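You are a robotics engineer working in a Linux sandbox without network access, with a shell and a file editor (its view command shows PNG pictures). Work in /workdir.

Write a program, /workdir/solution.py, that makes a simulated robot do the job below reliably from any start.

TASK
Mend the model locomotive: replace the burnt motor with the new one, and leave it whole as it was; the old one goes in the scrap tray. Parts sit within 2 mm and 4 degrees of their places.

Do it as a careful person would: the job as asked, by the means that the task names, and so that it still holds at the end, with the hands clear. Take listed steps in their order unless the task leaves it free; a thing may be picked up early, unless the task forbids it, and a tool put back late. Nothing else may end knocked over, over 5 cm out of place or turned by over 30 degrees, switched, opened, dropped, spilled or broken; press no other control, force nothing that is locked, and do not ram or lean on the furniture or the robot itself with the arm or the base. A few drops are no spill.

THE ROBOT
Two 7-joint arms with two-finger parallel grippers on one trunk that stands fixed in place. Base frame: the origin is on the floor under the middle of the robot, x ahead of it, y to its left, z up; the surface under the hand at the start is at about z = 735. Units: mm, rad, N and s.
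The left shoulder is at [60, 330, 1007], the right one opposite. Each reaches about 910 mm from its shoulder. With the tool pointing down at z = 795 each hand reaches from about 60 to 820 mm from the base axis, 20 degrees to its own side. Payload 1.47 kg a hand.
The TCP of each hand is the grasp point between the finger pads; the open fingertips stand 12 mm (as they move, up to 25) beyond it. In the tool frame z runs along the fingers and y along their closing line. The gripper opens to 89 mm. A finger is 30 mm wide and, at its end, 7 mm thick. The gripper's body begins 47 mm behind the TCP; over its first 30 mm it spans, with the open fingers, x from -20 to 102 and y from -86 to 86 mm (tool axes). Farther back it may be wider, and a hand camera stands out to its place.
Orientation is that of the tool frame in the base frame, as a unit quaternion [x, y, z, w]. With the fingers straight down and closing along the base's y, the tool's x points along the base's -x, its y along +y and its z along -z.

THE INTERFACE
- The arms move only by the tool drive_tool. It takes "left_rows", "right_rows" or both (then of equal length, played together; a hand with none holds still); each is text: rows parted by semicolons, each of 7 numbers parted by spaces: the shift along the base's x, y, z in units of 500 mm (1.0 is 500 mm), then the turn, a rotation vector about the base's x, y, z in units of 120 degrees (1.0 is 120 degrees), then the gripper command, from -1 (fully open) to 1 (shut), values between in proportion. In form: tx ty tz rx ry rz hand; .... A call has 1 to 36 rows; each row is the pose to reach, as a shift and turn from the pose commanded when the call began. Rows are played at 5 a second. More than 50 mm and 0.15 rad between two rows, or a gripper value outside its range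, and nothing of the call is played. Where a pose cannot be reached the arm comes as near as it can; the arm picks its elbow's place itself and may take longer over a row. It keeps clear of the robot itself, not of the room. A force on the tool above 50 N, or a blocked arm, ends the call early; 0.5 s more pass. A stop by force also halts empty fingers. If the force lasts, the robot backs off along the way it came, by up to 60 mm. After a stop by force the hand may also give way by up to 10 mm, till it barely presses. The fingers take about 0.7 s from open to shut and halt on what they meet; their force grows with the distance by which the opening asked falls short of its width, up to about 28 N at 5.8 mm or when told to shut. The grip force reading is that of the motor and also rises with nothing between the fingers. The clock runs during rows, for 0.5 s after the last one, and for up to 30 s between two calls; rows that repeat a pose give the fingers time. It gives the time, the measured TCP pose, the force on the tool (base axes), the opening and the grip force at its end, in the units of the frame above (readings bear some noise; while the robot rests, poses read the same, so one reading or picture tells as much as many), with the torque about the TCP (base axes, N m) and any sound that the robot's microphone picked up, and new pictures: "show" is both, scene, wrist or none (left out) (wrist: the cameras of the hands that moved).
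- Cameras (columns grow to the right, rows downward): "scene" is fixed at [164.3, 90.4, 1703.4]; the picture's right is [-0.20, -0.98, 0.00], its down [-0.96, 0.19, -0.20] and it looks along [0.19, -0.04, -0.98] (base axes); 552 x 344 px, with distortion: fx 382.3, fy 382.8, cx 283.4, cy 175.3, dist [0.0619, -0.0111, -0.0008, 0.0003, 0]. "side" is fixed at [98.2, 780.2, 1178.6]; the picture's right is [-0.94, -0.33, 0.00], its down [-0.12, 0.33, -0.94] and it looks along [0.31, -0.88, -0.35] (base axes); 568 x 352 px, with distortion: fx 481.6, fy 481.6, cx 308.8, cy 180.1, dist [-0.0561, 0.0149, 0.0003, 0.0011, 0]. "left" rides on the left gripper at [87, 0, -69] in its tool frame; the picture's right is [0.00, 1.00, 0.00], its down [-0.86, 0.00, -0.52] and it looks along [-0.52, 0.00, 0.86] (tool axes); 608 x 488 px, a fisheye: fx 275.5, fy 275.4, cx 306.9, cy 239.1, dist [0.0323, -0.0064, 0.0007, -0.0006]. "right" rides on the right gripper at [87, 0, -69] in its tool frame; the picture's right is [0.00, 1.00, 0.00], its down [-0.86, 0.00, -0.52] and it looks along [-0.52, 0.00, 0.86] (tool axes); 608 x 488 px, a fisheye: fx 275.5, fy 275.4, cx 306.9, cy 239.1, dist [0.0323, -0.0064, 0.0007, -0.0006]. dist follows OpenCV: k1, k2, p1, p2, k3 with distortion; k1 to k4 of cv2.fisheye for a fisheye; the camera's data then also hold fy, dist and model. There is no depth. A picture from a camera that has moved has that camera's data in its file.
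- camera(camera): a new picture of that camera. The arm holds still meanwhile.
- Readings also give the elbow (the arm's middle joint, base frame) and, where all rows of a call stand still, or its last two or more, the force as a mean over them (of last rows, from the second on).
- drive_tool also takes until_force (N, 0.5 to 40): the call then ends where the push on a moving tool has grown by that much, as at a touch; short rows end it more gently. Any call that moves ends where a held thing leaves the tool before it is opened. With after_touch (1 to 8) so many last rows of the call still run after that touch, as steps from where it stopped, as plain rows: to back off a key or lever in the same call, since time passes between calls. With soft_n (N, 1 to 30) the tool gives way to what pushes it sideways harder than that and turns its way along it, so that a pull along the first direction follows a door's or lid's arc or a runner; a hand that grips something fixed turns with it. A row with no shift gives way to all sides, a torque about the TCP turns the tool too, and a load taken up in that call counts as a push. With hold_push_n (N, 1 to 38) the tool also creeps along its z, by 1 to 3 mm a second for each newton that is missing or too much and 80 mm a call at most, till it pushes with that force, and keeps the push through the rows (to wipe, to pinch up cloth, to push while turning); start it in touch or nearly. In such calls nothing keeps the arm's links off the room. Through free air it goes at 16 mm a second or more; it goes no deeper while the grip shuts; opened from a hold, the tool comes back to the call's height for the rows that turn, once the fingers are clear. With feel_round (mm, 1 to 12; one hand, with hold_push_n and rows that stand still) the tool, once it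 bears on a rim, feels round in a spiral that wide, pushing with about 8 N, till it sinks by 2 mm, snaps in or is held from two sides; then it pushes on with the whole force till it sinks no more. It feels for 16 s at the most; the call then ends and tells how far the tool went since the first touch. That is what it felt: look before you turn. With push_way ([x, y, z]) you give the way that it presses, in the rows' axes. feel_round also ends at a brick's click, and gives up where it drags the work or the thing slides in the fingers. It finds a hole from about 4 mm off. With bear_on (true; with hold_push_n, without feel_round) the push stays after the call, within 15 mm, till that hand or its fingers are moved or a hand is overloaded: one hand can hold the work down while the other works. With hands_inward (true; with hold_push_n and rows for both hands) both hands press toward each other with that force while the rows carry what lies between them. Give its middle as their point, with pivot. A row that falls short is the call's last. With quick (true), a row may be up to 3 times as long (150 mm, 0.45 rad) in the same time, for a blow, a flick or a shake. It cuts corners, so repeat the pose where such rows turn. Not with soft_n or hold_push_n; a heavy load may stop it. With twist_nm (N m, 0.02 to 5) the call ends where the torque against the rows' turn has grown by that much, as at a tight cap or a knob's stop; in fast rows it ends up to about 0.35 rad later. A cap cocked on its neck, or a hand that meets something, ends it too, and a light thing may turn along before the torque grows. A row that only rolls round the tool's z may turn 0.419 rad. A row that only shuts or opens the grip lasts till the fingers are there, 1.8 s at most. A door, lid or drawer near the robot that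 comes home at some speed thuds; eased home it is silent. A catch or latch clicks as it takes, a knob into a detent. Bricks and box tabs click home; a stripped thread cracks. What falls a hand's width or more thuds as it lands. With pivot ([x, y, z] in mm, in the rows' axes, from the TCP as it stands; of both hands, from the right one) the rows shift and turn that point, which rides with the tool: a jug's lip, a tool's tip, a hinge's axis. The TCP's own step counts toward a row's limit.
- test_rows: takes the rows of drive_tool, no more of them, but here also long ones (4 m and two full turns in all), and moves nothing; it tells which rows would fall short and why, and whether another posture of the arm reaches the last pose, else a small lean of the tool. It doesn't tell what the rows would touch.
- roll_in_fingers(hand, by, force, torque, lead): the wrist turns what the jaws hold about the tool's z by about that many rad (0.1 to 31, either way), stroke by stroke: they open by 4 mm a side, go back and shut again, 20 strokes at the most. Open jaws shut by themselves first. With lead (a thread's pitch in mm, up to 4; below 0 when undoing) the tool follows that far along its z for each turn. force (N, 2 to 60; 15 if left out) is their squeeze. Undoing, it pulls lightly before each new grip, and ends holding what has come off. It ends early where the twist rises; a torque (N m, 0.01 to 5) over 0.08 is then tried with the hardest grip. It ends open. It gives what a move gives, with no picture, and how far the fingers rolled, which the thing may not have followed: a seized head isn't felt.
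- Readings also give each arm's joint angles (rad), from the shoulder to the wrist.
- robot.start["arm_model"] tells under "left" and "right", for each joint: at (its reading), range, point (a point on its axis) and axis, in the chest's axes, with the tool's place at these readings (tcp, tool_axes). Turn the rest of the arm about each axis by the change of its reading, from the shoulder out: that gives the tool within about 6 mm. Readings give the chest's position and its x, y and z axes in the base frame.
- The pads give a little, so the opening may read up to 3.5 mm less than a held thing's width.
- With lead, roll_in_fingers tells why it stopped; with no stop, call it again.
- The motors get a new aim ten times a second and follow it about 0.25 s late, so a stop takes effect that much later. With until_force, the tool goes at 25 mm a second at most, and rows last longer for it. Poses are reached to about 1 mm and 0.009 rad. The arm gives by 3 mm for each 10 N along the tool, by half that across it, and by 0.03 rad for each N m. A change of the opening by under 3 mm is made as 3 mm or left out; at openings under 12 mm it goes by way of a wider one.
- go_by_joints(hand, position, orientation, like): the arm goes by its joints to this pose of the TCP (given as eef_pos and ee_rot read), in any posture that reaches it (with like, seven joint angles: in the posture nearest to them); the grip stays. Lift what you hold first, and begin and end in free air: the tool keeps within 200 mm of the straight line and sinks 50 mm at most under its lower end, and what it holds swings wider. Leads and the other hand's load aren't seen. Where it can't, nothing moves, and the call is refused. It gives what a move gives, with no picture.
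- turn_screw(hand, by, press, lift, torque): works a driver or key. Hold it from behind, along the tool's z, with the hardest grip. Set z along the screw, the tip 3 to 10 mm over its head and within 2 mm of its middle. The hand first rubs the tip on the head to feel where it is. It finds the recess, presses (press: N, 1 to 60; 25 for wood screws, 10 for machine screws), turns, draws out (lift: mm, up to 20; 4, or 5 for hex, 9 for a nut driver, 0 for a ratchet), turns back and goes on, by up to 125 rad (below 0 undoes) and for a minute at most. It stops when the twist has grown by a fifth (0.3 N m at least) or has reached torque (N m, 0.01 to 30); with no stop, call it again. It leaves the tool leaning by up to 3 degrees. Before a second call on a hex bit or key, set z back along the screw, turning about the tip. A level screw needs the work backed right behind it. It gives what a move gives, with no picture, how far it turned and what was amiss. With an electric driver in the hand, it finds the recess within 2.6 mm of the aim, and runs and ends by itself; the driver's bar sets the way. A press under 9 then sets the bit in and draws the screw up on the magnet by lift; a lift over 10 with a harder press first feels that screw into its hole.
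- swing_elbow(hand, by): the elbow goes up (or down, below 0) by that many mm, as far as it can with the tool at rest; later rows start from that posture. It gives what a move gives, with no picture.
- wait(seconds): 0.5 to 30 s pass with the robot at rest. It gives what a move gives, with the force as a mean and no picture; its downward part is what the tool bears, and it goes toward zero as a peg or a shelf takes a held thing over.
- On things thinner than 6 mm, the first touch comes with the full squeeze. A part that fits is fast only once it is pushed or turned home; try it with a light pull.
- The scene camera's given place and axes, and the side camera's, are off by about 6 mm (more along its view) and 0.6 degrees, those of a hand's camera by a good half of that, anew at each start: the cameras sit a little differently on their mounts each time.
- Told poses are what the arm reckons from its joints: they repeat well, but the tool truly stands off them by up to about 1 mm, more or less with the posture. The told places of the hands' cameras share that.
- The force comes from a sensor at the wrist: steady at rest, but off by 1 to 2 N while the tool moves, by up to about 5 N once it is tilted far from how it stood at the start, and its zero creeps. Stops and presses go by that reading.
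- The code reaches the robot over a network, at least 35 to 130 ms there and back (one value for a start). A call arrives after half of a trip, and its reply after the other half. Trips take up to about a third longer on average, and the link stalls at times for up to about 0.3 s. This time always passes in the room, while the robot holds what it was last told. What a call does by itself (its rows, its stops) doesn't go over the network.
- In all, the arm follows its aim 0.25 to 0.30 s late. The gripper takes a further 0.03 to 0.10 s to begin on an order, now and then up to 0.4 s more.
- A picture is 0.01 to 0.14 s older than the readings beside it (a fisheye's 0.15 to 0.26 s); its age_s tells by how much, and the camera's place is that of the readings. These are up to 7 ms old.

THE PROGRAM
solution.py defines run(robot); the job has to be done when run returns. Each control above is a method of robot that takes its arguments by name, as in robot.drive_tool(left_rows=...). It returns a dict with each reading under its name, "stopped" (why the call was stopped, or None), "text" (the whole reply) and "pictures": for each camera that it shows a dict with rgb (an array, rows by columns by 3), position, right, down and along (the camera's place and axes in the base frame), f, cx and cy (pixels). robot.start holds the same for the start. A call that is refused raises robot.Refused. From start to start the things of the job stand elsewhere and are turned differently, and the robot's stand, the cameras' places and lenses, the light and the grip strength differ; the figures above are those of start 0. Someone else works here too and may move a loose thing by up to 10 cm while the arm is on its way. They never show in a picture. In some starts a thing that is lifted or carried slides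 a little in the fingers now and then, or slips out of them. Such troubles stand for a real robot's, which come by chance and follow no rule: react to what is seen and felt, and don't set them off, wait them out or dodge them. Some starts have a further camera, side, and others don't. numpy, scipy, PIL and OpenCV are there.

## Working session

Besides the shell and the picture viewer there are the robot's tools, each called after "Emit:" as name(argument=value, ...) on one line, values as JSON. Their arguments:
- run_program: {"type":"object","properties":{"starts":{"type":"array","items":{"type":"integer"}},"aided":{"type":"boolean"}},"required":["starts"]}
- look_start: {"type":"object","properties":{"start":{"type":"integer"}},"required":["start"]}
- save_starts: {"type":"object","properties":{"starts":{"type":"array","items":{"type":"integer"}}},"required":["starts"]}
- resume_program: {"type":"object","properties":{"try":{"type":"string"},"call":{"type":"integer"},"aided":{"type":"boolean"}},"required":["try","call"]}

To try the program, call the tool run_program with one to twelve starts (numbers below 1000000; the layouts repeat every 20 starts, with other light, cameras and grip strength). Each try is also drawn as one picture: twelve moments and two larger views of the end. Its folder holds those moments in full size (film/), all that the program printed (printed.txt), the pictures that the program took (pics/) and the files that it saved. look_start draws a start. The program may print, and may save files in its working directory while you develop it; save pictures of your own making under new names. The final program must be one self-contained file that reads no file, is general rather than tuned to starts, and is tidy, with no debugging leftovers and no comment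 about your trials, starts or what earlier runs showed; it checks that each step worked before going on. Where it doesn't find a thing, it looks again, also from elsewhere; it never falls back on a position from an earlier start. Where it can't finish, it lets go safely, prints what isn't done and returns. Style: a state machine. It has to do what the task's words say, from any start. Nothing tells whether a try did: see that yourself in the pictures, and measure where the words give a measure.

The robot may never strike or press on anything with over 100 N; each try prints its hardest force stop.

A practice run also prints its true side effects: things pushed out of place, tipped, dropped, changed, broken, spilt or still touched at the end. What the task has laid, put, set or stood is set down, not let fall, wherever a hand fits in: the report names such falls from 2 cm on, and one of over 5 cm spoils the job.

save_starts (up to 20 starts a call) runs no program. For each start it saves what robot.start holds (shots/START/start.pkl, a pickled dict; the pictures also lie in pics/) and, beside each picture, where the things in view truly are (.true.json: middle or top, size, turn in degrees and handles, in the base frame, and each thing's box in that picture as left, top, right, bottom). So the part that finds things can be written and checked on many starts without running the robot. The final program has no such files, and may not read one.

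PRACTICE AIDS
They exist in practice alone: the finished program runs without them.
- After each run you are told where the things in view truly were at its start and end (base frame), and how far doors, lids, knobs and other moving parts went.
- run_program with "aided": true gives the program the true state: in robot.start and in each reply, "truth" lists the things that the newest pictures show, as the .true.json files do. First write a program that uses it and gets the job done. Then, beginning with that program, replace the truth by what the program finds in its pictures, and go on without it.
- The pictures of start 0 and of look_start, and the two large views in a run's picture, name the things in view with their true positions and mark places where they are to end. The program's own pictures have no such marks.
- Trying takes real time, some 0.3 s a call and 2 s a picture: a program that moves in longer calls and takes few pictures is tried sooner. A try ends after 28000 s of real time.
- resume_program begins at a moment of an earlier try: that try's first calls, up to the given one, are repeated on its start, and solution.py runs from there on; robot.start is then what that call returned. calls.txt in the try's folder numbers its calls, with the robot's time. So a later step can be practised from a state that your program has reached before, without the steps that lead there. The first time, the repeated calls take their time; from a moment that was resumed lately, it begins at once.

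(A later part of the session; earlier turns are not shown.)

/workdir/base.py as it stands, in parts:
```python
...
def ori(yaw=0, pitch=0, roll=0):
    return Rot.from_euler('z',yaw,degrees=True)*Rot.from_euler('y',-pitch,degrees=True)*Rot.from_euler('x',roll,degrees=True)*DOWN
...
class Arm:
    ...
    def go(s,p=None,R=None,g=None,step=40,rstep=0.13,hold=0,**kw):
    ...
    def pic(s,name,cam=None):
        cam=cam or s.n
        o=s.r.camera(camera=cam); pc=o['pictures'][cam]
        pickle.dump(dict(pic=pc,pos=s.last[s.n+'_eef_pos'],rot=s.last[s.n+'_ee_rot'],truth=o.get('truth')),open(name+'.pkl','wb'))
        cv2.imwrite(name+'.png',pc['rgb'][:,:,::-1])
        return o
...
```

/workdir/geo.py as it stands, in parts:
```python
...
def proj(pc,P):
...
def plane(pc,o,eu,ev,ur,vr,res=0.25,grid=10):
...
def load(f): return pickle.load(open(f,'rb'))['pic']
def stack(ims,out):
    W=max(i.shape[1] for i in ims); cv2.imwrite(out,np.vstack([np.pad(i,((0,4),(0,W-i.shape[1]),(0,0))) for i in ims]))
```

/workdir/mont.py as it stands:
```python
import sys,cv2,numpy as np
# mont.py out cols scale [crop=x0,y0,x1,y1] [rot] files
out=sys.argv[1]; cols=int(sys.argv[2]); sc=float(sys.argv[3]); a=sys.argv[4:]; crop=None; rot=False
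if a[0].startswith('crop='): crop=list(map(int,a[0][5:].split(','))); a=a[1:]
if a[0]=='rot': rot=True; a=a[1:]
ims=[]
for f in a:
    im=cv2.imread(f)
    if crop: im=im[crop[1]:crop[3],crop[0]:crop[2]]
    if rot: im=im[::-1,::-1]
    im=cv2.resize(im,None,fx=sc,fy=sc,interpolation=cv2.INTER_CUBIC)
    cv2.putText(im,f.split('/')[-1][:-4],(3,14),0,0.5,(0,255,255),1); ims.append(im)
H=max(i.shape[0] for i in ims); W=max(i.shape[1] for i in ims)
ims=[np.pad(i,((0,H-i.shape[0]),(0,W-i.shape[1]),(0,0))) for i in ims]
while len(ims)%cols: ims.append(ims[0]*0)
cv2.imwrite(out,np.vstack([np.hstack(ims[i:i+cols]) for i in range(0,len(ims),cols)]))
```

View /workdir/m.png

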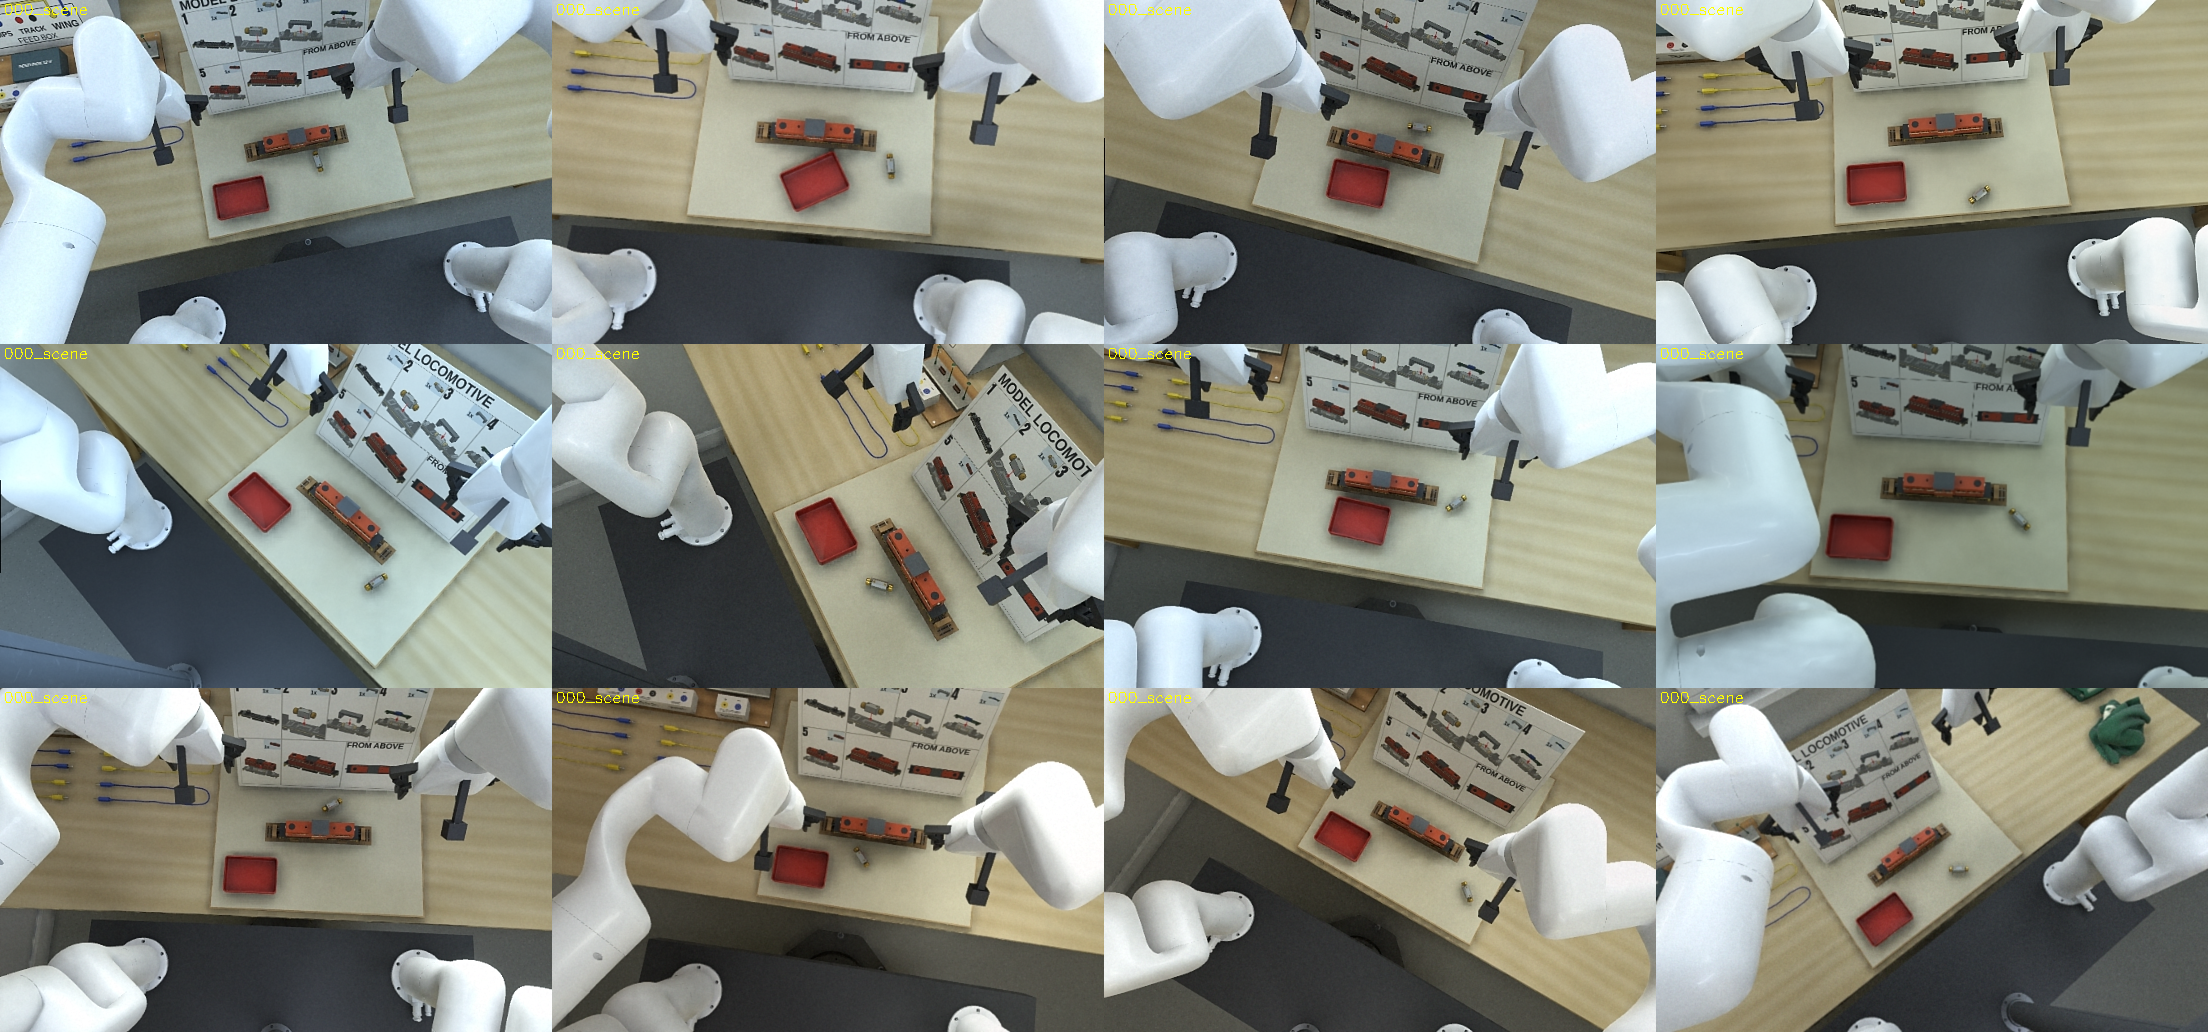

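```bash
cd /workdir; python3 - <<'E'
import json,pickle,numpy as np
for s in range(20):
    d=pickle.load(open(f'shots/{s}/start.pkl','rb'))
    T={}
    for c in ('scene','left','right','side'):
        try:
            t=json.load(open(f'shots/{s}/pics/000_{c}.true.json'))
        except Exception as e: continue
        if isinstance(t,dict): t=[v for v in t.values() if isinstance(v,list)][0]
        for x in t:
            if 'centre' in x: T.setdefault(x['name'],x)
    c=np.array(T['locomotive chassis']['centre'] if 'locomotive chassis' in T else T['locomotive shell']['centre'])
    f=lambda n:((np.array(T[n]['centre'])-c)[:2].astype(int).tolist(),T[n].get('yaw')) if n in T else None
    print(s,c.tolist(),T['locomotive shell']['yaw'],'mot',f('new motor'),'tray',f('scrap tray'),'brd',f('cream project board'),'R',d['right_eef_pos'],'L',d['left_eef_pos'],list(d['pictures']), np.round(d['chest position']))
E
```

```text
0 [450.0, 15.0, 770.0] -90.0 mot ([-61, -44], -175.0) tray ([-115, 165], -90.0) brd ([60, 0], -90.0) R [446.6, -121.1, 1042.6] L [463.8, 264.0, 1006.9] ['scene', 'right', 'left', 'side'] [  -0.    0. 1007.]
1 [400.0, -35.0, 770.0] -90.0 mot ([-57, -169], -172.0) tray ([-105, -7], 119.0) brd ([60, 0], -90.0) R [377.7, -267.7, 1099.7] L [437.9, 151.5, 1031.9] ['scene', 'right', 'left', 'side'] [   0.   -0. 1007.]
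2 [400.0, 15.0, 770.0] -90.0 mot ([69, -64], 96.0) tray ([-93, 38], 93.0) brd ([60, 0], -90.0) R [421.2, -192.5, 1019.0] L [366.9, 138.0, 1084.6] ['scene', 'right', 'left', 'side'] [  -0.   -0. 1007.]
3 [400.0, -35.0, 770.0] -90.0 mot ([-160, -62], 122.0) tray ([-115, 165], -90.0) brd ([60, 0], -90.0) R [418.8, -196.8, 1020.1] L [358.4, 159.1, 1098.6] ['scene', 'right', 'left', 'side'] [  -0.    0. 1007.]
4 [400.0, 15.0, 770.0] -90.0 mot ([-66, -151], 168.0) tray ([-115, 165], -90.0) brd ([60, 0], -90.0) R [421.5, -191.0, 1042.1] L [418.7, 197.0, 1011.8] ['scene', 'right', 'left', 'side'] [  -0.    0. 1007.]
5 [400.0, 15.0, 770.0] -90.0 mot ([-71, 10], -43.0) tray ([-115, 165], -90.0) brd ([60, 0], -90.0) R [440.3, -140.9, 1065.5] L [415.2, 205.5, 1066.6] ['scene', 'right', 'left', 'side'] [   0.    0. 1007.]
6 [450.0, 65.0, 770.0] -90.0 mot ([-13, -179], 135.0) tray ([-92, 36], -94.0) brd ([60, 0], -90.0) R [443.4, -131.7, 1037.2] L [495.4, 327.5, 1038.7] ['scene', 'right', 'left', 'side'] [  -0.   -0. 1007.]
7 [450.0, 115.0, 770.0] -90.0 mot ([-55, -162], 45.0) tray ([-115, 165], -90.0) brd ([60, 0], -90.0) R [490.7, -63.9, 1038.0] L [484.4, 394.2, 1023.5] ['scene', 'right', 'left', 'side'] [  -0.   -0. 1007.]
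8 [400.0, -85.0, 770.0] -90.0 mot ([75, -33], -59.0) tray ([-115, 165], -90.0) brd ([60, 0], -90.0) R [392.9, -244.2, 1084.2] L [437.9, 148.2, 1062.8] ['scene', 'right', 'left', 'side'] [   0.    0. 1007.]
9 [500.0, -35.0, 770.0] -90.0 mot ([-69, 21], 41.0) tray ([-115, 165], -90.0) brd ([60, 0], -90.0) R [428.5, -175.0, 1044.0] L [436.7, 155.3, 1010.7] ['scene', 'right', 'left', 'side'] [  -0.    0. 1007.]
10 [500.0, 15.0, 770.0] -90.0 mot ([-82, -193], -132.0) tray ([-115, 165], -90.0) brd ([60, 0], -90.0) R [430.1, -170.7, 1016.0] L [412.1, 212.1, 1048.7] ['scene', 'right', 'left', 'side'] [   0.   -0. 1007.]
11 [400.0, -35.0, 770.0] -90.0 mot ([-126, -80], -126.0) tray ([-115, 165], -90.0) brd ([60, 0], -90.0) R [489.1, -283.6, 1002.2] L [478.9, 129.7, 1012.8] ['scene', 'right', 'left', 'side'] [   0.    0. 1007.]
12 [500.0, -35.0, 770.0] -90.0 mot ([-10, -169], 179.0) tray ([-115, 165], -90.0) brd ([60, 0], -90.0) R [429.8, -172.6, 1034.1] L [370.8, 126.1, 1092.1] ['scene', 'right', 'left', 'side'] [   0.    0. 1007.]
13 [450.0, 65.0, 770.0] -90.0 mot ([-153, -139], -34.0) tray ([-115, 165], -90.0) brd ([60, 0], -90.0) R [388.0, -53.0, 1091.5] L [460.8, 352.3, 1024.3] ['scene', 'right', 'left', 'side'] [   0.   -0. 1007.]
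14 [400.0, 65.0, 770.0] -90.0 mot ([-39, -179], -156.0) tray ([-117, 12], -97.0) brd ([60, 0], -90.0) R [436.7, -154.2, 1016.9] L [421.3, 191.6, 1079.9] ['scene', 'right', 'left', 'side'] [   0.   -0. 1007.]
15 [500.0, -35.0, 770.0] -90.0 mot ([-60, -164], 141.0) tray ([-115, 165], -90.0) brd ([60, 0], -90.0) R [435.9, -231.4, 1078.7] L [428.2, 175.8, 1019.2] ['scene', 'right', 'left', 'side'] [   0.    0. 1007.]
16 [450.0, -85.0, 770.0] -90.0 mot ([54, -23], -121.0) tray ([-101, 31], 79.0) brd ([60, 0], -90.0) R [485.5, -275.1, 998.1] L [458.4, 59.3, 1004.6] ['scene', 'right', 'left', 'side'] [   0.   -0. 1007.]
17 [450.0, -35.0, 770.0] -90.0 mot ([-158, -54], -145.0) tray ([-115, 165], -90.0) brd ([60, 0], -90.0) R [409.3, -216.2, 1093.4] L [374.5, 114.8, 1070.4] ['scene', 'right', 'left', 'side'] [  -0.   -0. 1007.]
18 [400.0, 65.0, 770.0] -90.0 mot ([-106, -76], 124.0) tray ([-115, 165], -90.0) brd ([60, 0], -90.0) R [457.8, -66.4, 1001.8] L [361.5, 289.0, 1082.0] ['scene', 'right', 'left', 'side'] [   0.   -0. 1007.]
19 [450.0, 65.0, 770.0] -90.0 mot ([-163, -109], 38.0) tray ([-116, 1], 78.0) brd ([60, 0], -90.0) R [445.8, -126.3, 1029.6] L [499.1, 325.8, 1032.6] ['scene', 'right', 'left', 'side'] [   0.   -0. 1007.]
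```

```bash
cd /workdir; R=runs/012_start0; S=runs/013_start0; python3 mont.py m.png 4 0.9 $R/vcha0.png $R/vcha1.png $R/vcha2.png $R/vcha3.png $R/h_shell.png $R/h_dec.png $S/h_weight.png $S/h_new.png $S/h_shell.png $R/vmot1.png $R/vdec1.png $R/vwei1.png
```

```text
(no output)
```

View /workdir/m.png

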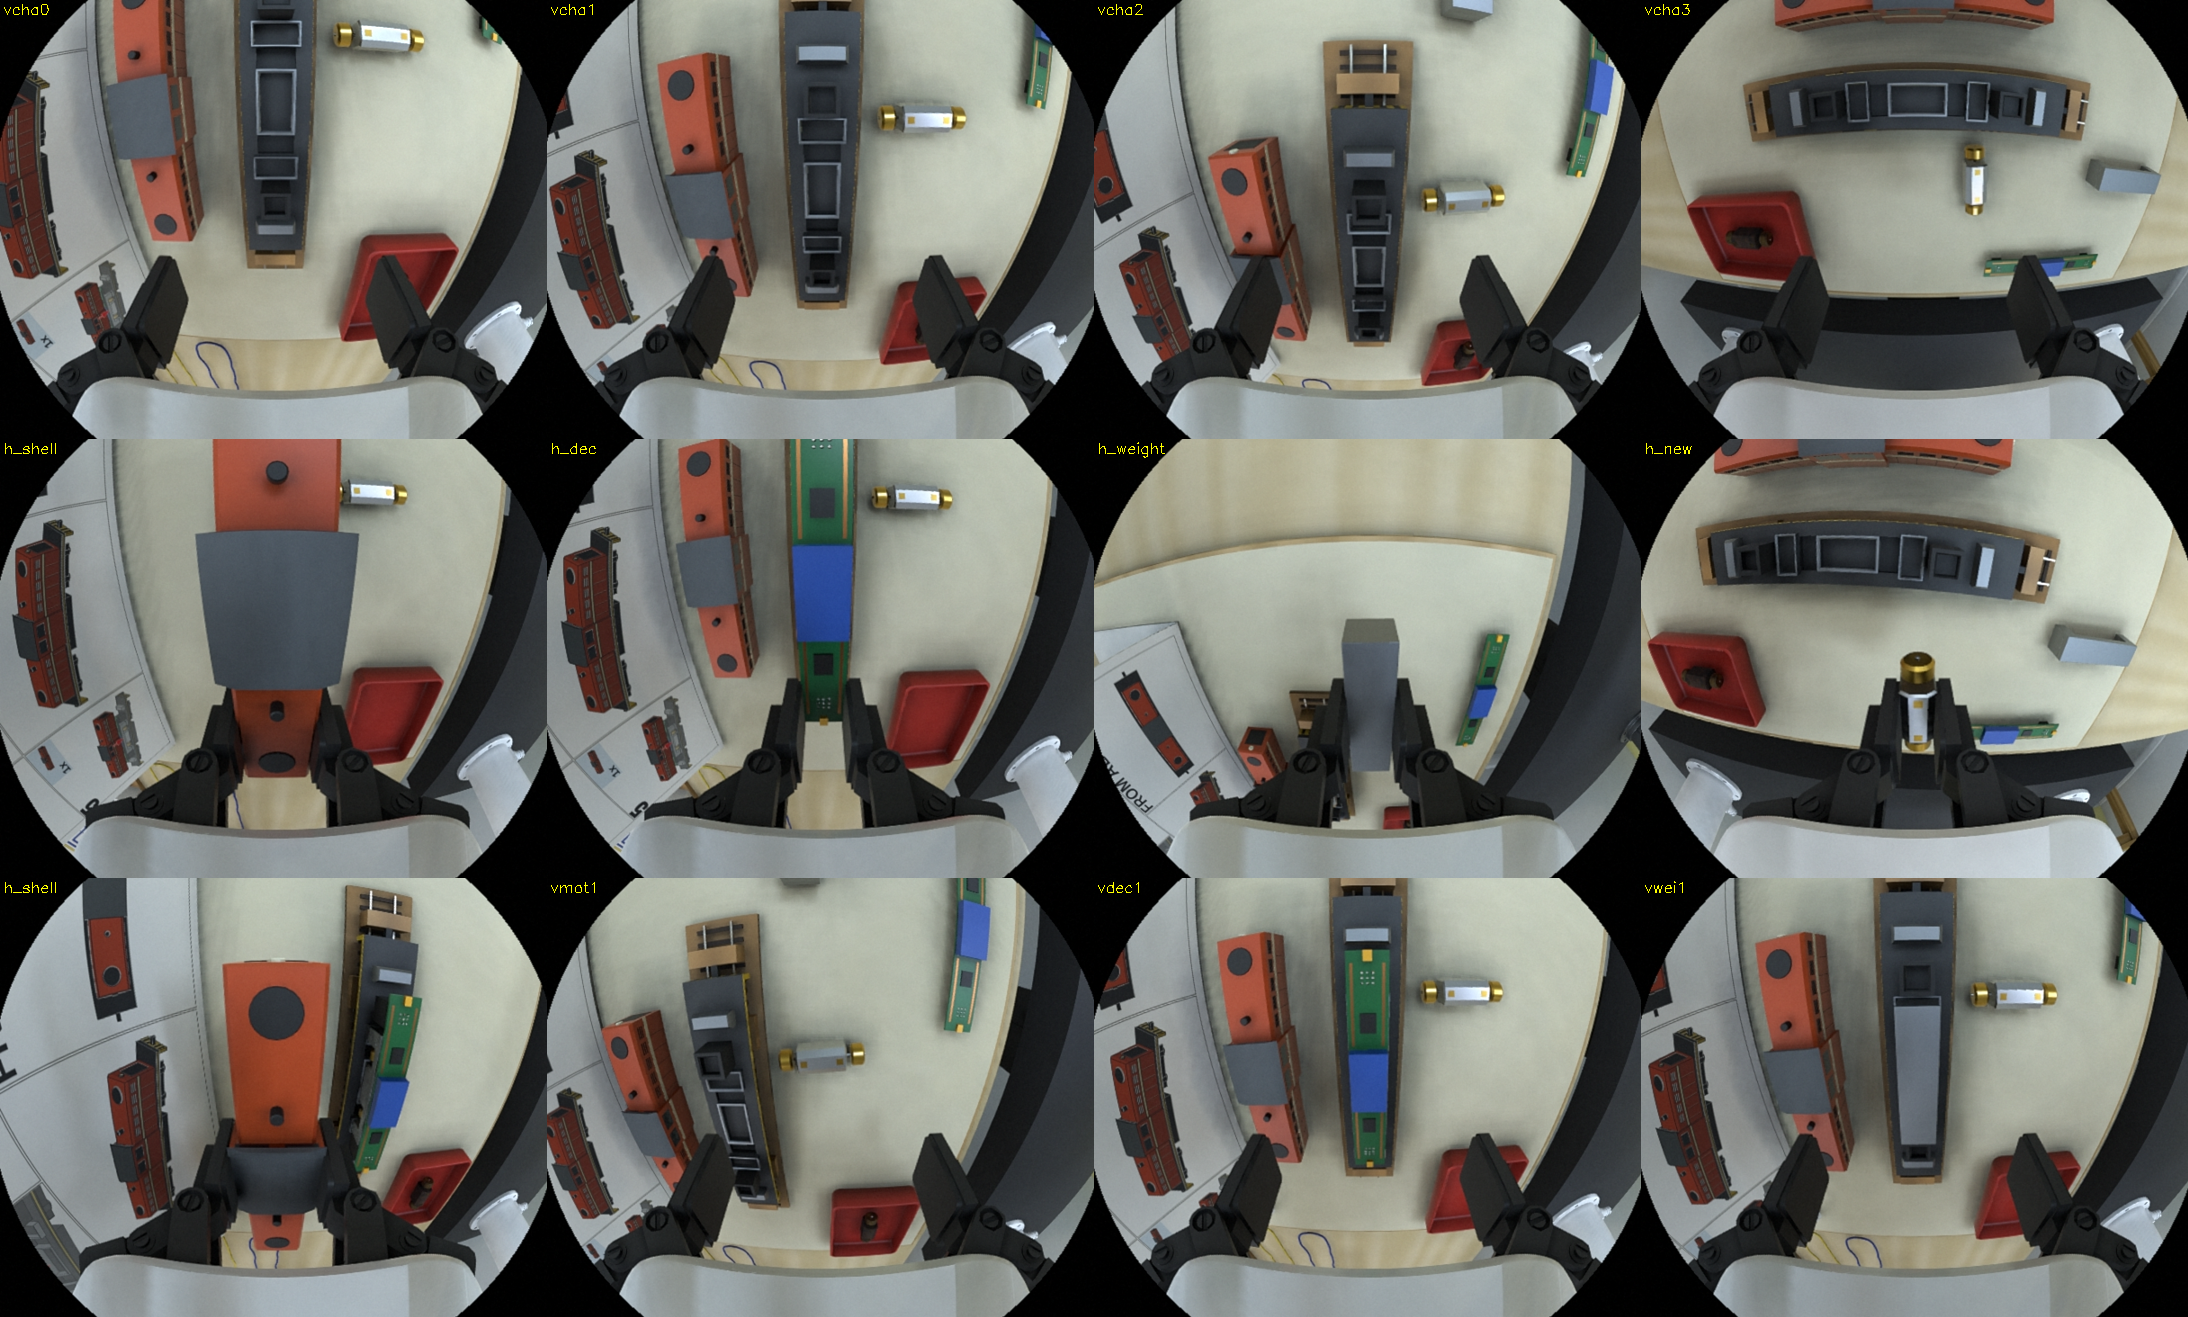

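```bash
cd /workdir; tail -8 runs/013_start0/calls.txt | cut -c1-200; tail -6 runs/013_start0/printed.txt | cut -c1-700
cat > e10.py <<'E'
Y=ori(-270.1)
def heard(o): return [l for l in o['text'].split('\n') if 'heard' in l]
def press(A,x,y,ztop,lim):
    A.go([x,y,ztop+40],Y,g=1,hold=3)
    A.go([x,y,ztop+20],until_force=2,step=3); log=[]
    for k in range(30):
        o=A.go(A.p+[0,0,-.8],hold=1); log.append((round(o['right_eef_pos'][2]-24.5-ztop,1),o['right_wrist_force'][2],*heard(o)))
        if o['right_wrist_force'][2]>lim or heard(o): break
    print(log); A.go([x,y,860]); T(A.pic('t'),'shell','chassis','decoder','weight','new')
def run(robot):
    A=Arm(robot,'right'); A.v=False
    A.go([449.65,12.43,870]); T(A.pic('t'),'shell','chassis')
    press(A,449.65,12.43,812,44)
    A.go([449.65,42,850],g=-1); A.last=robot.wait(seconds=.8); A.pic('after')
E
cat base.py e10.py > solution.py
```

```text
495 587.5 s drive_tool
496 588.5 s drive_tool
497 589.5 s drive_tool
498 590.6 s drive_tool
499 591.4 s drive_tool
500 592.8 s drive_tool
501 594.1 s wait
502 594.2 s camera
   [('decoder board', [450.0, 13.0, 792.0], [132.0, 20.0, 18.0], -90.0, 0, [783.0, 801.0]), ('locomotive chassis', [450.0, 13.0, 770.0], [210.0, 37.0, 36.0], -90.0, 0, [752.0, 788.0])]
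shell err [0.5 0.2 0.3]
[(2.7, -0.3), (2.8, -0.5), (1.9, -0.5), (1.5, 1.6), (1.4, 2.6), (1.2, 4.2)] [-0.4, 0.6, 4.2]
   [('locomotive shell', [450.0, 13.0, 792.0], [165.0, 37.0, 43.0], -90.0, 0, [770.0, 813.0])]
[(0.5, 2.4), (0.5, 4.3), (0.5, 4.2), (0.4, 5.8), (0.3, 7.5), (0.3, 9.0), (0.3, 9.0), (0.2, 11.2), (0.2, 12.6), (0.1, 14.5), (0.1, 14.4), (0.1, 16.1), (0.3, 17.9), (0.3, 19.8)]
   [('locomotive shell', [450.0, 14.0, 792.0], [165.0, 37.0, 43.0], -90.0, 0, [770.0, 813.0]), ('locomotive chassis', [450.0, 14.0, 770.0], [210.0, 37.0, 36.0], -90.0, 0, [752.0, 788.0])]
```

Emit:
resume_program(try="013_start0", call=501, aided=true)

```text
start 0: the program ran to its end; ended at 622 s after 28 calls; force stops 0; side effects: none; picture: runs/014_start0/film.png
truly, at the start (base frame, mm): new motor middle [389.0, -29.0, 754.0], turned -175.0 degrees; locomotive shell middle [450.0, 15.0, 790.0], turned -90.0 degrees; scrap tray top [335.0, 180.0, 748.0], turned -90.0 degrees; scrap tray middle [335.0, 180.0, 756.0], turned -90.0 degrees; locomotive chassis middle [450.0, 15.0, 770.0], turned -90.0 degrees; blue lead middle [540.0, 421.0, 737.0]; locomotive leaflet middle [667.0, 15.0, 877.0], turned -90.0 degrees; cream project board middle [510.0, 15.0, 749.0], turned -90.0 degrees; yellow lead middle [625.0, 421.0, 737.0]; blue plug middle [520.0, 574.0, 741.0], turned 180.0 degrees; blue plug middle [560.0, 574.0, 741.0], turned -180.0 degrees; yellow plug middle [605.0, 574.0, 741.0], turned -180.0 degrees; yellow plug middle [645.0, 574.0, 741.0], turned 180.0 degrees
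truly, at the end (base frame, mm): new motor middle [451.0, 14.0, 775.0], turned 90.0 degrees; bridge weight middle [451.0, 14.0, 780.0], turned -90.0 degrees; decoder board middle [451.0, 14.0, 792.0], turned -90.0 degrees; locomotive shell middle [451.0, 14.0, 790.0], turned -90.0 degrees; burnt motor middle [336.0, 180.0, 758.0], turned -90.0 degrees; scrap tray top [336.0, 179.0, 748.0], turned -90.0 degrees; locomotive chassis middle [451.0, 14.0, 770.0], turned -90.0 degrees; cream project board middle [511.0, 14.0, 749.0], turned -90.0 degrees; scrap tray middle [336.0, 179.0, 756.0], turned -90.0 degrees; locomotive leaflet middle [667.0, 14.0, 877.0], turned -90.0 degrees; blue lead middle [540.0, 421.0, 737.0]; yellow lead middle [625.0, 421.0, 737.0]
   [('locomotive shell', [450.0, 14.0, 792.0], [165.0, 37.0, 43.0], -90.0, 0, [770.0, 813.0]), ('locomotive chassis', [450.0, 14.0, 770.0], [210.0, 37.0, 36.0], -90.0, 0, [752.0, 788.0])]
[(0.7, 2.4), (0.7, 4.3), (0.7, 4.4), (0.6, 6.3), (0.5, 8.4), (0.5, 8.3), (0.4, 9.3), (0.4, 11.7), (0.3, 12.9), (0.3, 14.6), (0.3, 14.4), (0.2, 16.4), (0.4, 17.9), (0.2, 19.6), (0.1, 21.2), (0.1, 21.0), (0.1, 22.7), (0.2, 24.2), (-0.7, 24.6, 'heard: snap')]
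   [('new motor', [451.0, 14.0, 775.0], [54.0, 16.0, 20.0], 90.0, 1, [765.0, 785.0]), ('bridge weight', [451.0, 14.0, 780.0], [82.0, 21.0, 23.0], -90.0, 0, [769.0, 792.0]), ('decoder board', [451.0, 14.0, 792.0], [132.0, 20.0, 18.0], -90.0, 0, [783.0, 801.0]), ('locomotive shell', [451.0, 14.0, 790.0], [165.0, 37.0, 43.0], -90.0, 0, [769.0, 812.0]), ('locomotive chassis', [451.0, 14.0, 770.0], [210.0, 37.0, 36.0], -90.0, 0, [752.0, 788.0])]
```

```bash
cd /workdir; cat runs/013_start0/printed.txt | grep -v "^   \[" | cut -c1-420; ls runs/014_start0/pics; cat runs/014_start0/pics/*right.json | head -c 900; echo; python3 - <<'E'
import pickle
d=pickle.load(open('shots/0/start.pkl','rb'))
print({k:v for k,v in d['pictures']['scene'].items() if k!='rgb'})
print(d['arm_model']['right'])
print([k for k in d])
d=pickle.load(open('runs/012_start0/vmot3.pkl','rb')); print(d['pos'],d['rot'])
E
```

```text
new err [ 0.8  0.1 -0.6]
[(4.8, 1.7), (4.6, 3.5)] [-0.2, 3.0, 3.5]
[(1.9, 2.1), (1.9, 2.5), (1.9, 4.2), (1.9, 5.8), (1.7, 7.6), (1.6, 7.3), (0.7, 7.8), (0.1, 8.1), (0.0, 9.1), (0.0, 11.2), (0.0, 12.9), (0.0, 12.9), (0.0, 14.7), (-0.1, 16.7)]
weight err [-0.5  0.   0.4]
[(2.9, -1.4), (2.5, -1.3), (1.6, -1.4), (0.8, -1.3), (0.0, -1.2), (-0.1, -0.2), (-0.1, 2.1), (0.0, 5.4)] [-1.1, 0.7, 5.4]
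[(-0.3, 2.3), (-0.3, 4.5), (-0.3, 4.2), (-0.3, 6.0)]
decoder err [0.5 0.6 0. ]
[(4.0, 0.4), (3.7, 2.3)] [-1.1, 1.5, 2.3]
[(1.1, 2.3), (1.0, 4.4), (1.0, 4.3), (0.9, 5.7), (-0.1, 6.4, 'heard: snap'), (-0.1, 8.4), (-0.1, 8.3), (-0.1, 10.3), (-0.1, 12.1), (-0.1, 12.9), (-0.1, 15.4), (-0.1, 16.4), (-0.1, 16.6), (-0.2, 18.2)]
shell err [0.5 0.2 0.3]
[(2.7, -0.3), (2.8, -0.5), (1.9, -0.5), (1.5, 1.6), (1.4, 2.6), (1.2, 4.2)] [-0.4, 0.6, 4.2]
[(0.5, 2.4), (0.5, 4.3), (0.5, 4.2), (0.4, 5.8), (0.3, 7.5), (0.3, 9.0), (0.3, 9.0), (0.2, 11.2), (0.2, 12.6), (0.1, 14.5), (0.1, 14.4), (0.1, 16.1), (0.3, 17.9), (0.3, 19.8)]
554_right.json
554_right.png
578_right.json
578_right.png
581_right.json
581_right.png
{"position": [449.9, -75.2, 938.2], "right": [-1.0, -0.002, 0.002], "down": [-0.0006, 0.8559, 0.5172], "along": [-0.0028, 0.5172, -0.8559], "f": 275.5, "cx": 306.9, "cy": 239.1, "fy": 275.4, "dist": [0.0323, -0.0064, 0.0007, -0.0006], "model": "fisheye", "age_s": 0.201}{"position": [450.0, -76.4, 927.9], "right": [-1.0, -0.001, 0.0015], "down": [-0.0001, 0.8532, 0.5216], "along": [-0.0017, 0.5216, -0.8532], "f": 275.5, "cx": 306.9, "cy": 239.1, "fy": 275.4, "dist": [0.0323, -0.0064, 0.0007, -0.0006], "model": "fisheye", "age_s": 0.218}{"position": [450.1, -46.1, 917.9], "right": [-1.0, 0.0009, 0.0028], "down": [0.0021, 0.854, 0.5203], "along": [-0.0019, 0.5203, -0.854], "f": 275.5, "cx": 306.9, "cy": 239.1, "fy": 275.4, "dist": [0.0323, -0.0064, 0.0007, -0.0006], "model": "fisheye", "age_s": 0.228}
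{'position': array([ 164.3,   90.4, 1703.4]), 'right': array([-0.1961, -0.9806,  0.    ]), 'down': array([-0.9611,  0.1922, -0.1983]), 'along': array([ 0.1945, -0.0389, -0.9801]), 'f': 382.3, 'cx': 283.4, 'cy': 175.3, 'fy': 382.8, 'dist': array([ 0.0619, -0.0111, -0.0008,  0.0003,  0.    ]), 'model': 'radial', 'age_s': 0.098}
{'at': [0.79203, -0.1405, -0.27663, 1.971, -0.03944, 1.30603, -2.61293], 'range': [[-3.05433, 3.05433], [-2.02458, 2.05949], [-3.05433, 3.05433], [-0.05236, 3.15905], [-3.05433, 3.05433], [-1.65806, 3.10669], [-3.05433, 3.05433]], 'point': [[60.0, -330.0, 0.0], [60.0, -330.0, 0.0], [31.2, -359.2, 290.1], [76.5, -333.7, 297.2], [381.0, -159.5, 282.3], [381.0, -159.5, 282.3], [446.7, -121.2, 185.3]], 'axis': [[0.0, 0.0, 1.0], [-0.7117, 0.7025, 0.0], [-0.0984, -0.0997, 0.9901], [-0.4947, 0.8682, 0.0383], [0.8336, 0.4865, -0.2616], [-0.5041, 0.8637, 0.0001], [0.0001, 0.0002, -1.0]], 'slides': [False, False, False, False, False, False, False], 'tcp': [446.7, -121.1, 35.5], 'tool_axes': [[-1.0, 0.0004, -0.0001], [0.0004, 1.0, 0.0002], [0.0001, 0.0002, -1.0]]}
['stopped', 'text', 'clock', 'left_eef_pos', 'left_ee_rot', 'left_wrist_force', 'left_ft_torque', 'left_gripper_width', 'left_finger_force', 'left_joint angles', 'left_elbow', 'right_eef_pos', 'right_ee_rot', 'right_wrist_force', 'right_ft_torque', 'right_gripper_width', 'right_finger_force', 'right_joint angles', 'right_elbow', 'chest position', 'chest axes', 'pictures', 'arm_model']
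[318.5, -29.3, 860.0] [1.0, -0.002, 0.002, 0.001]
```

```bash
cd /workdir; cat > c1.py <<'E'
import pickle,json,numpy as np,cv2
from geo import proj
from scipy.spatial.transform import Rotation as Rot
def truth(s):
    T={}
    for c in ('scene','left','right','side'):
        try: t=json.load(open(f'shots/{s}/pics/000_{c}.true.json'))
        except Exception as e: continue
        if isinstance(t,dict): t=[v for v in t.values() if isinstance(v,list)][0]
        for x in t:
            if 'centre' in x: T.setdefault(x['name'],x)
    return T
if __name__=='__main__':
  ims=[]
  for s in range(20):
    d=pickle.load(open(f'shots/{s}/start.pkl','rb')); T=truth(s); c=T['locomotive chassis']['centre']
    pc=d['pictures']['right']
    U,V=np.meshgrid(np.arange(280,-280,-1.5),np.arange(150,-215,-1.5)); P=np.stack([c[0]+V,c[1]+U,0*U+750],-1)
    m=proj(pc,P).astype(np.float32); im=cv2.remap(pc['rgb'],m[...,0],m[...,1],cv2.INTER_CUBIC)
    ims.append(im[:,:,::-1]); print(s,np.median(im.reshape(-1,3),0),end='; ')
  cv2.imwrite('m.png',np.vstack([np.hstack(ims[i:i+5]) for i in range(0,20,5)]))
E
python3 c1.py
```

```text
0 [174. 176. 160.]; 1 [169. 172. 156.]; 2 [166. 155. 126.]; 3 [144. 143. 124.]; 4 [151. 153. 141.]; 5 [167. 163. 140.]; 6 [151. 153. 132.]; 7 [147. 134. 104.]; 8 [125. 116.  97.]; 9 [147. 143. 118.]; 10 [179. 170. 140.]; 11 [149. 153. 134.]; 12 [166. 160. 137.]; 13 [155. 142. 118.]; 14 [165. 159. 133.]; 15 [170. 162. 137.]; 16 [165. 159. 135.]; 17 [155. 147. 124.]; 18 [142. 131.  97.]; 19 [151. 151. 134.]; 
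```

View /workdir/m.png

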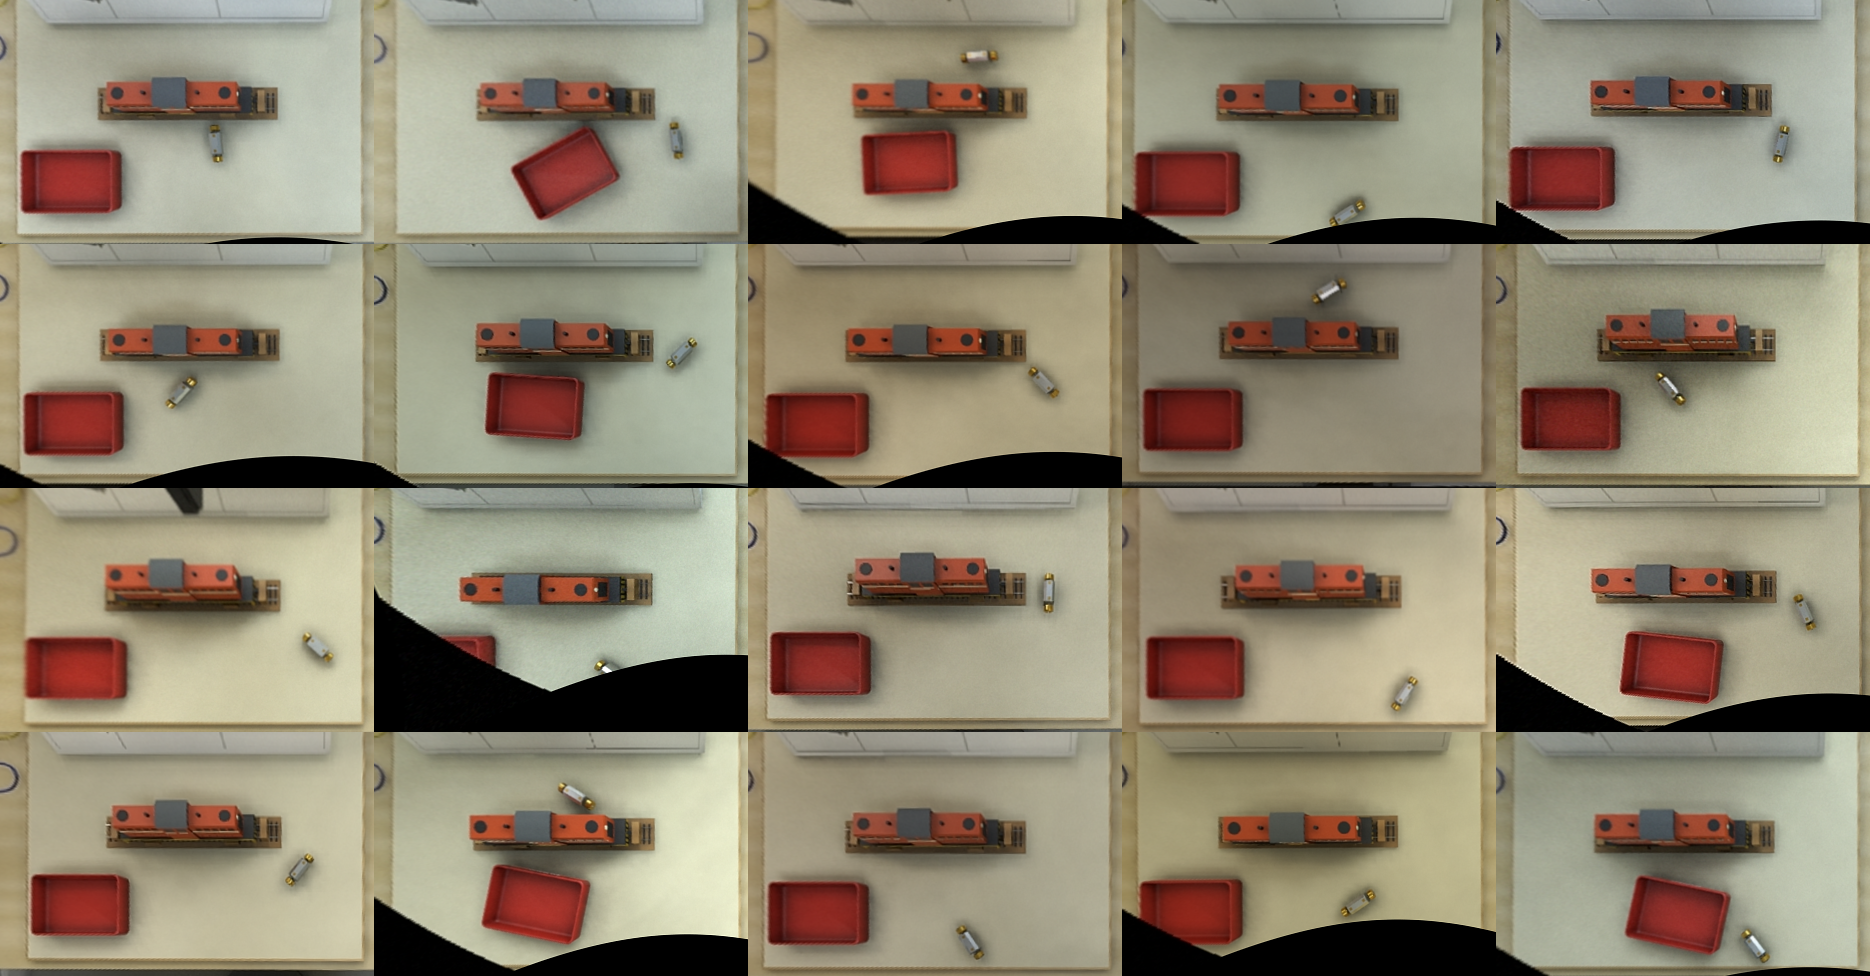

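```bash
cd /workdir; ls runs/012_start0/film; python3 - <<'E'
import pickle,numpy as np,cv2
from geo import *
ims=[]
for s in (0,1,2,3,5,9):
    d=pickle.load(open(f'shots/{s}/start.pkl','rb'))
    for cam,hand in (('side','left'),):
        ims.append(plane(d['pictures'][cam],d[hand+'_eef_pos'],[1,0,0],[0,0,1],(-130,80),(-40,200),res=0.7,grid=20))
cv2.imwrite('m.png',np.hstack(ims))
E
```

```text
00_0s.png
01_23s.png
02_46s.png
03_64s.png
04_88s.png
05_112s.png
06_142s.png
07_178s.png
08_223s.png
09_264s.png
10_332s.png
11_403s.png
```

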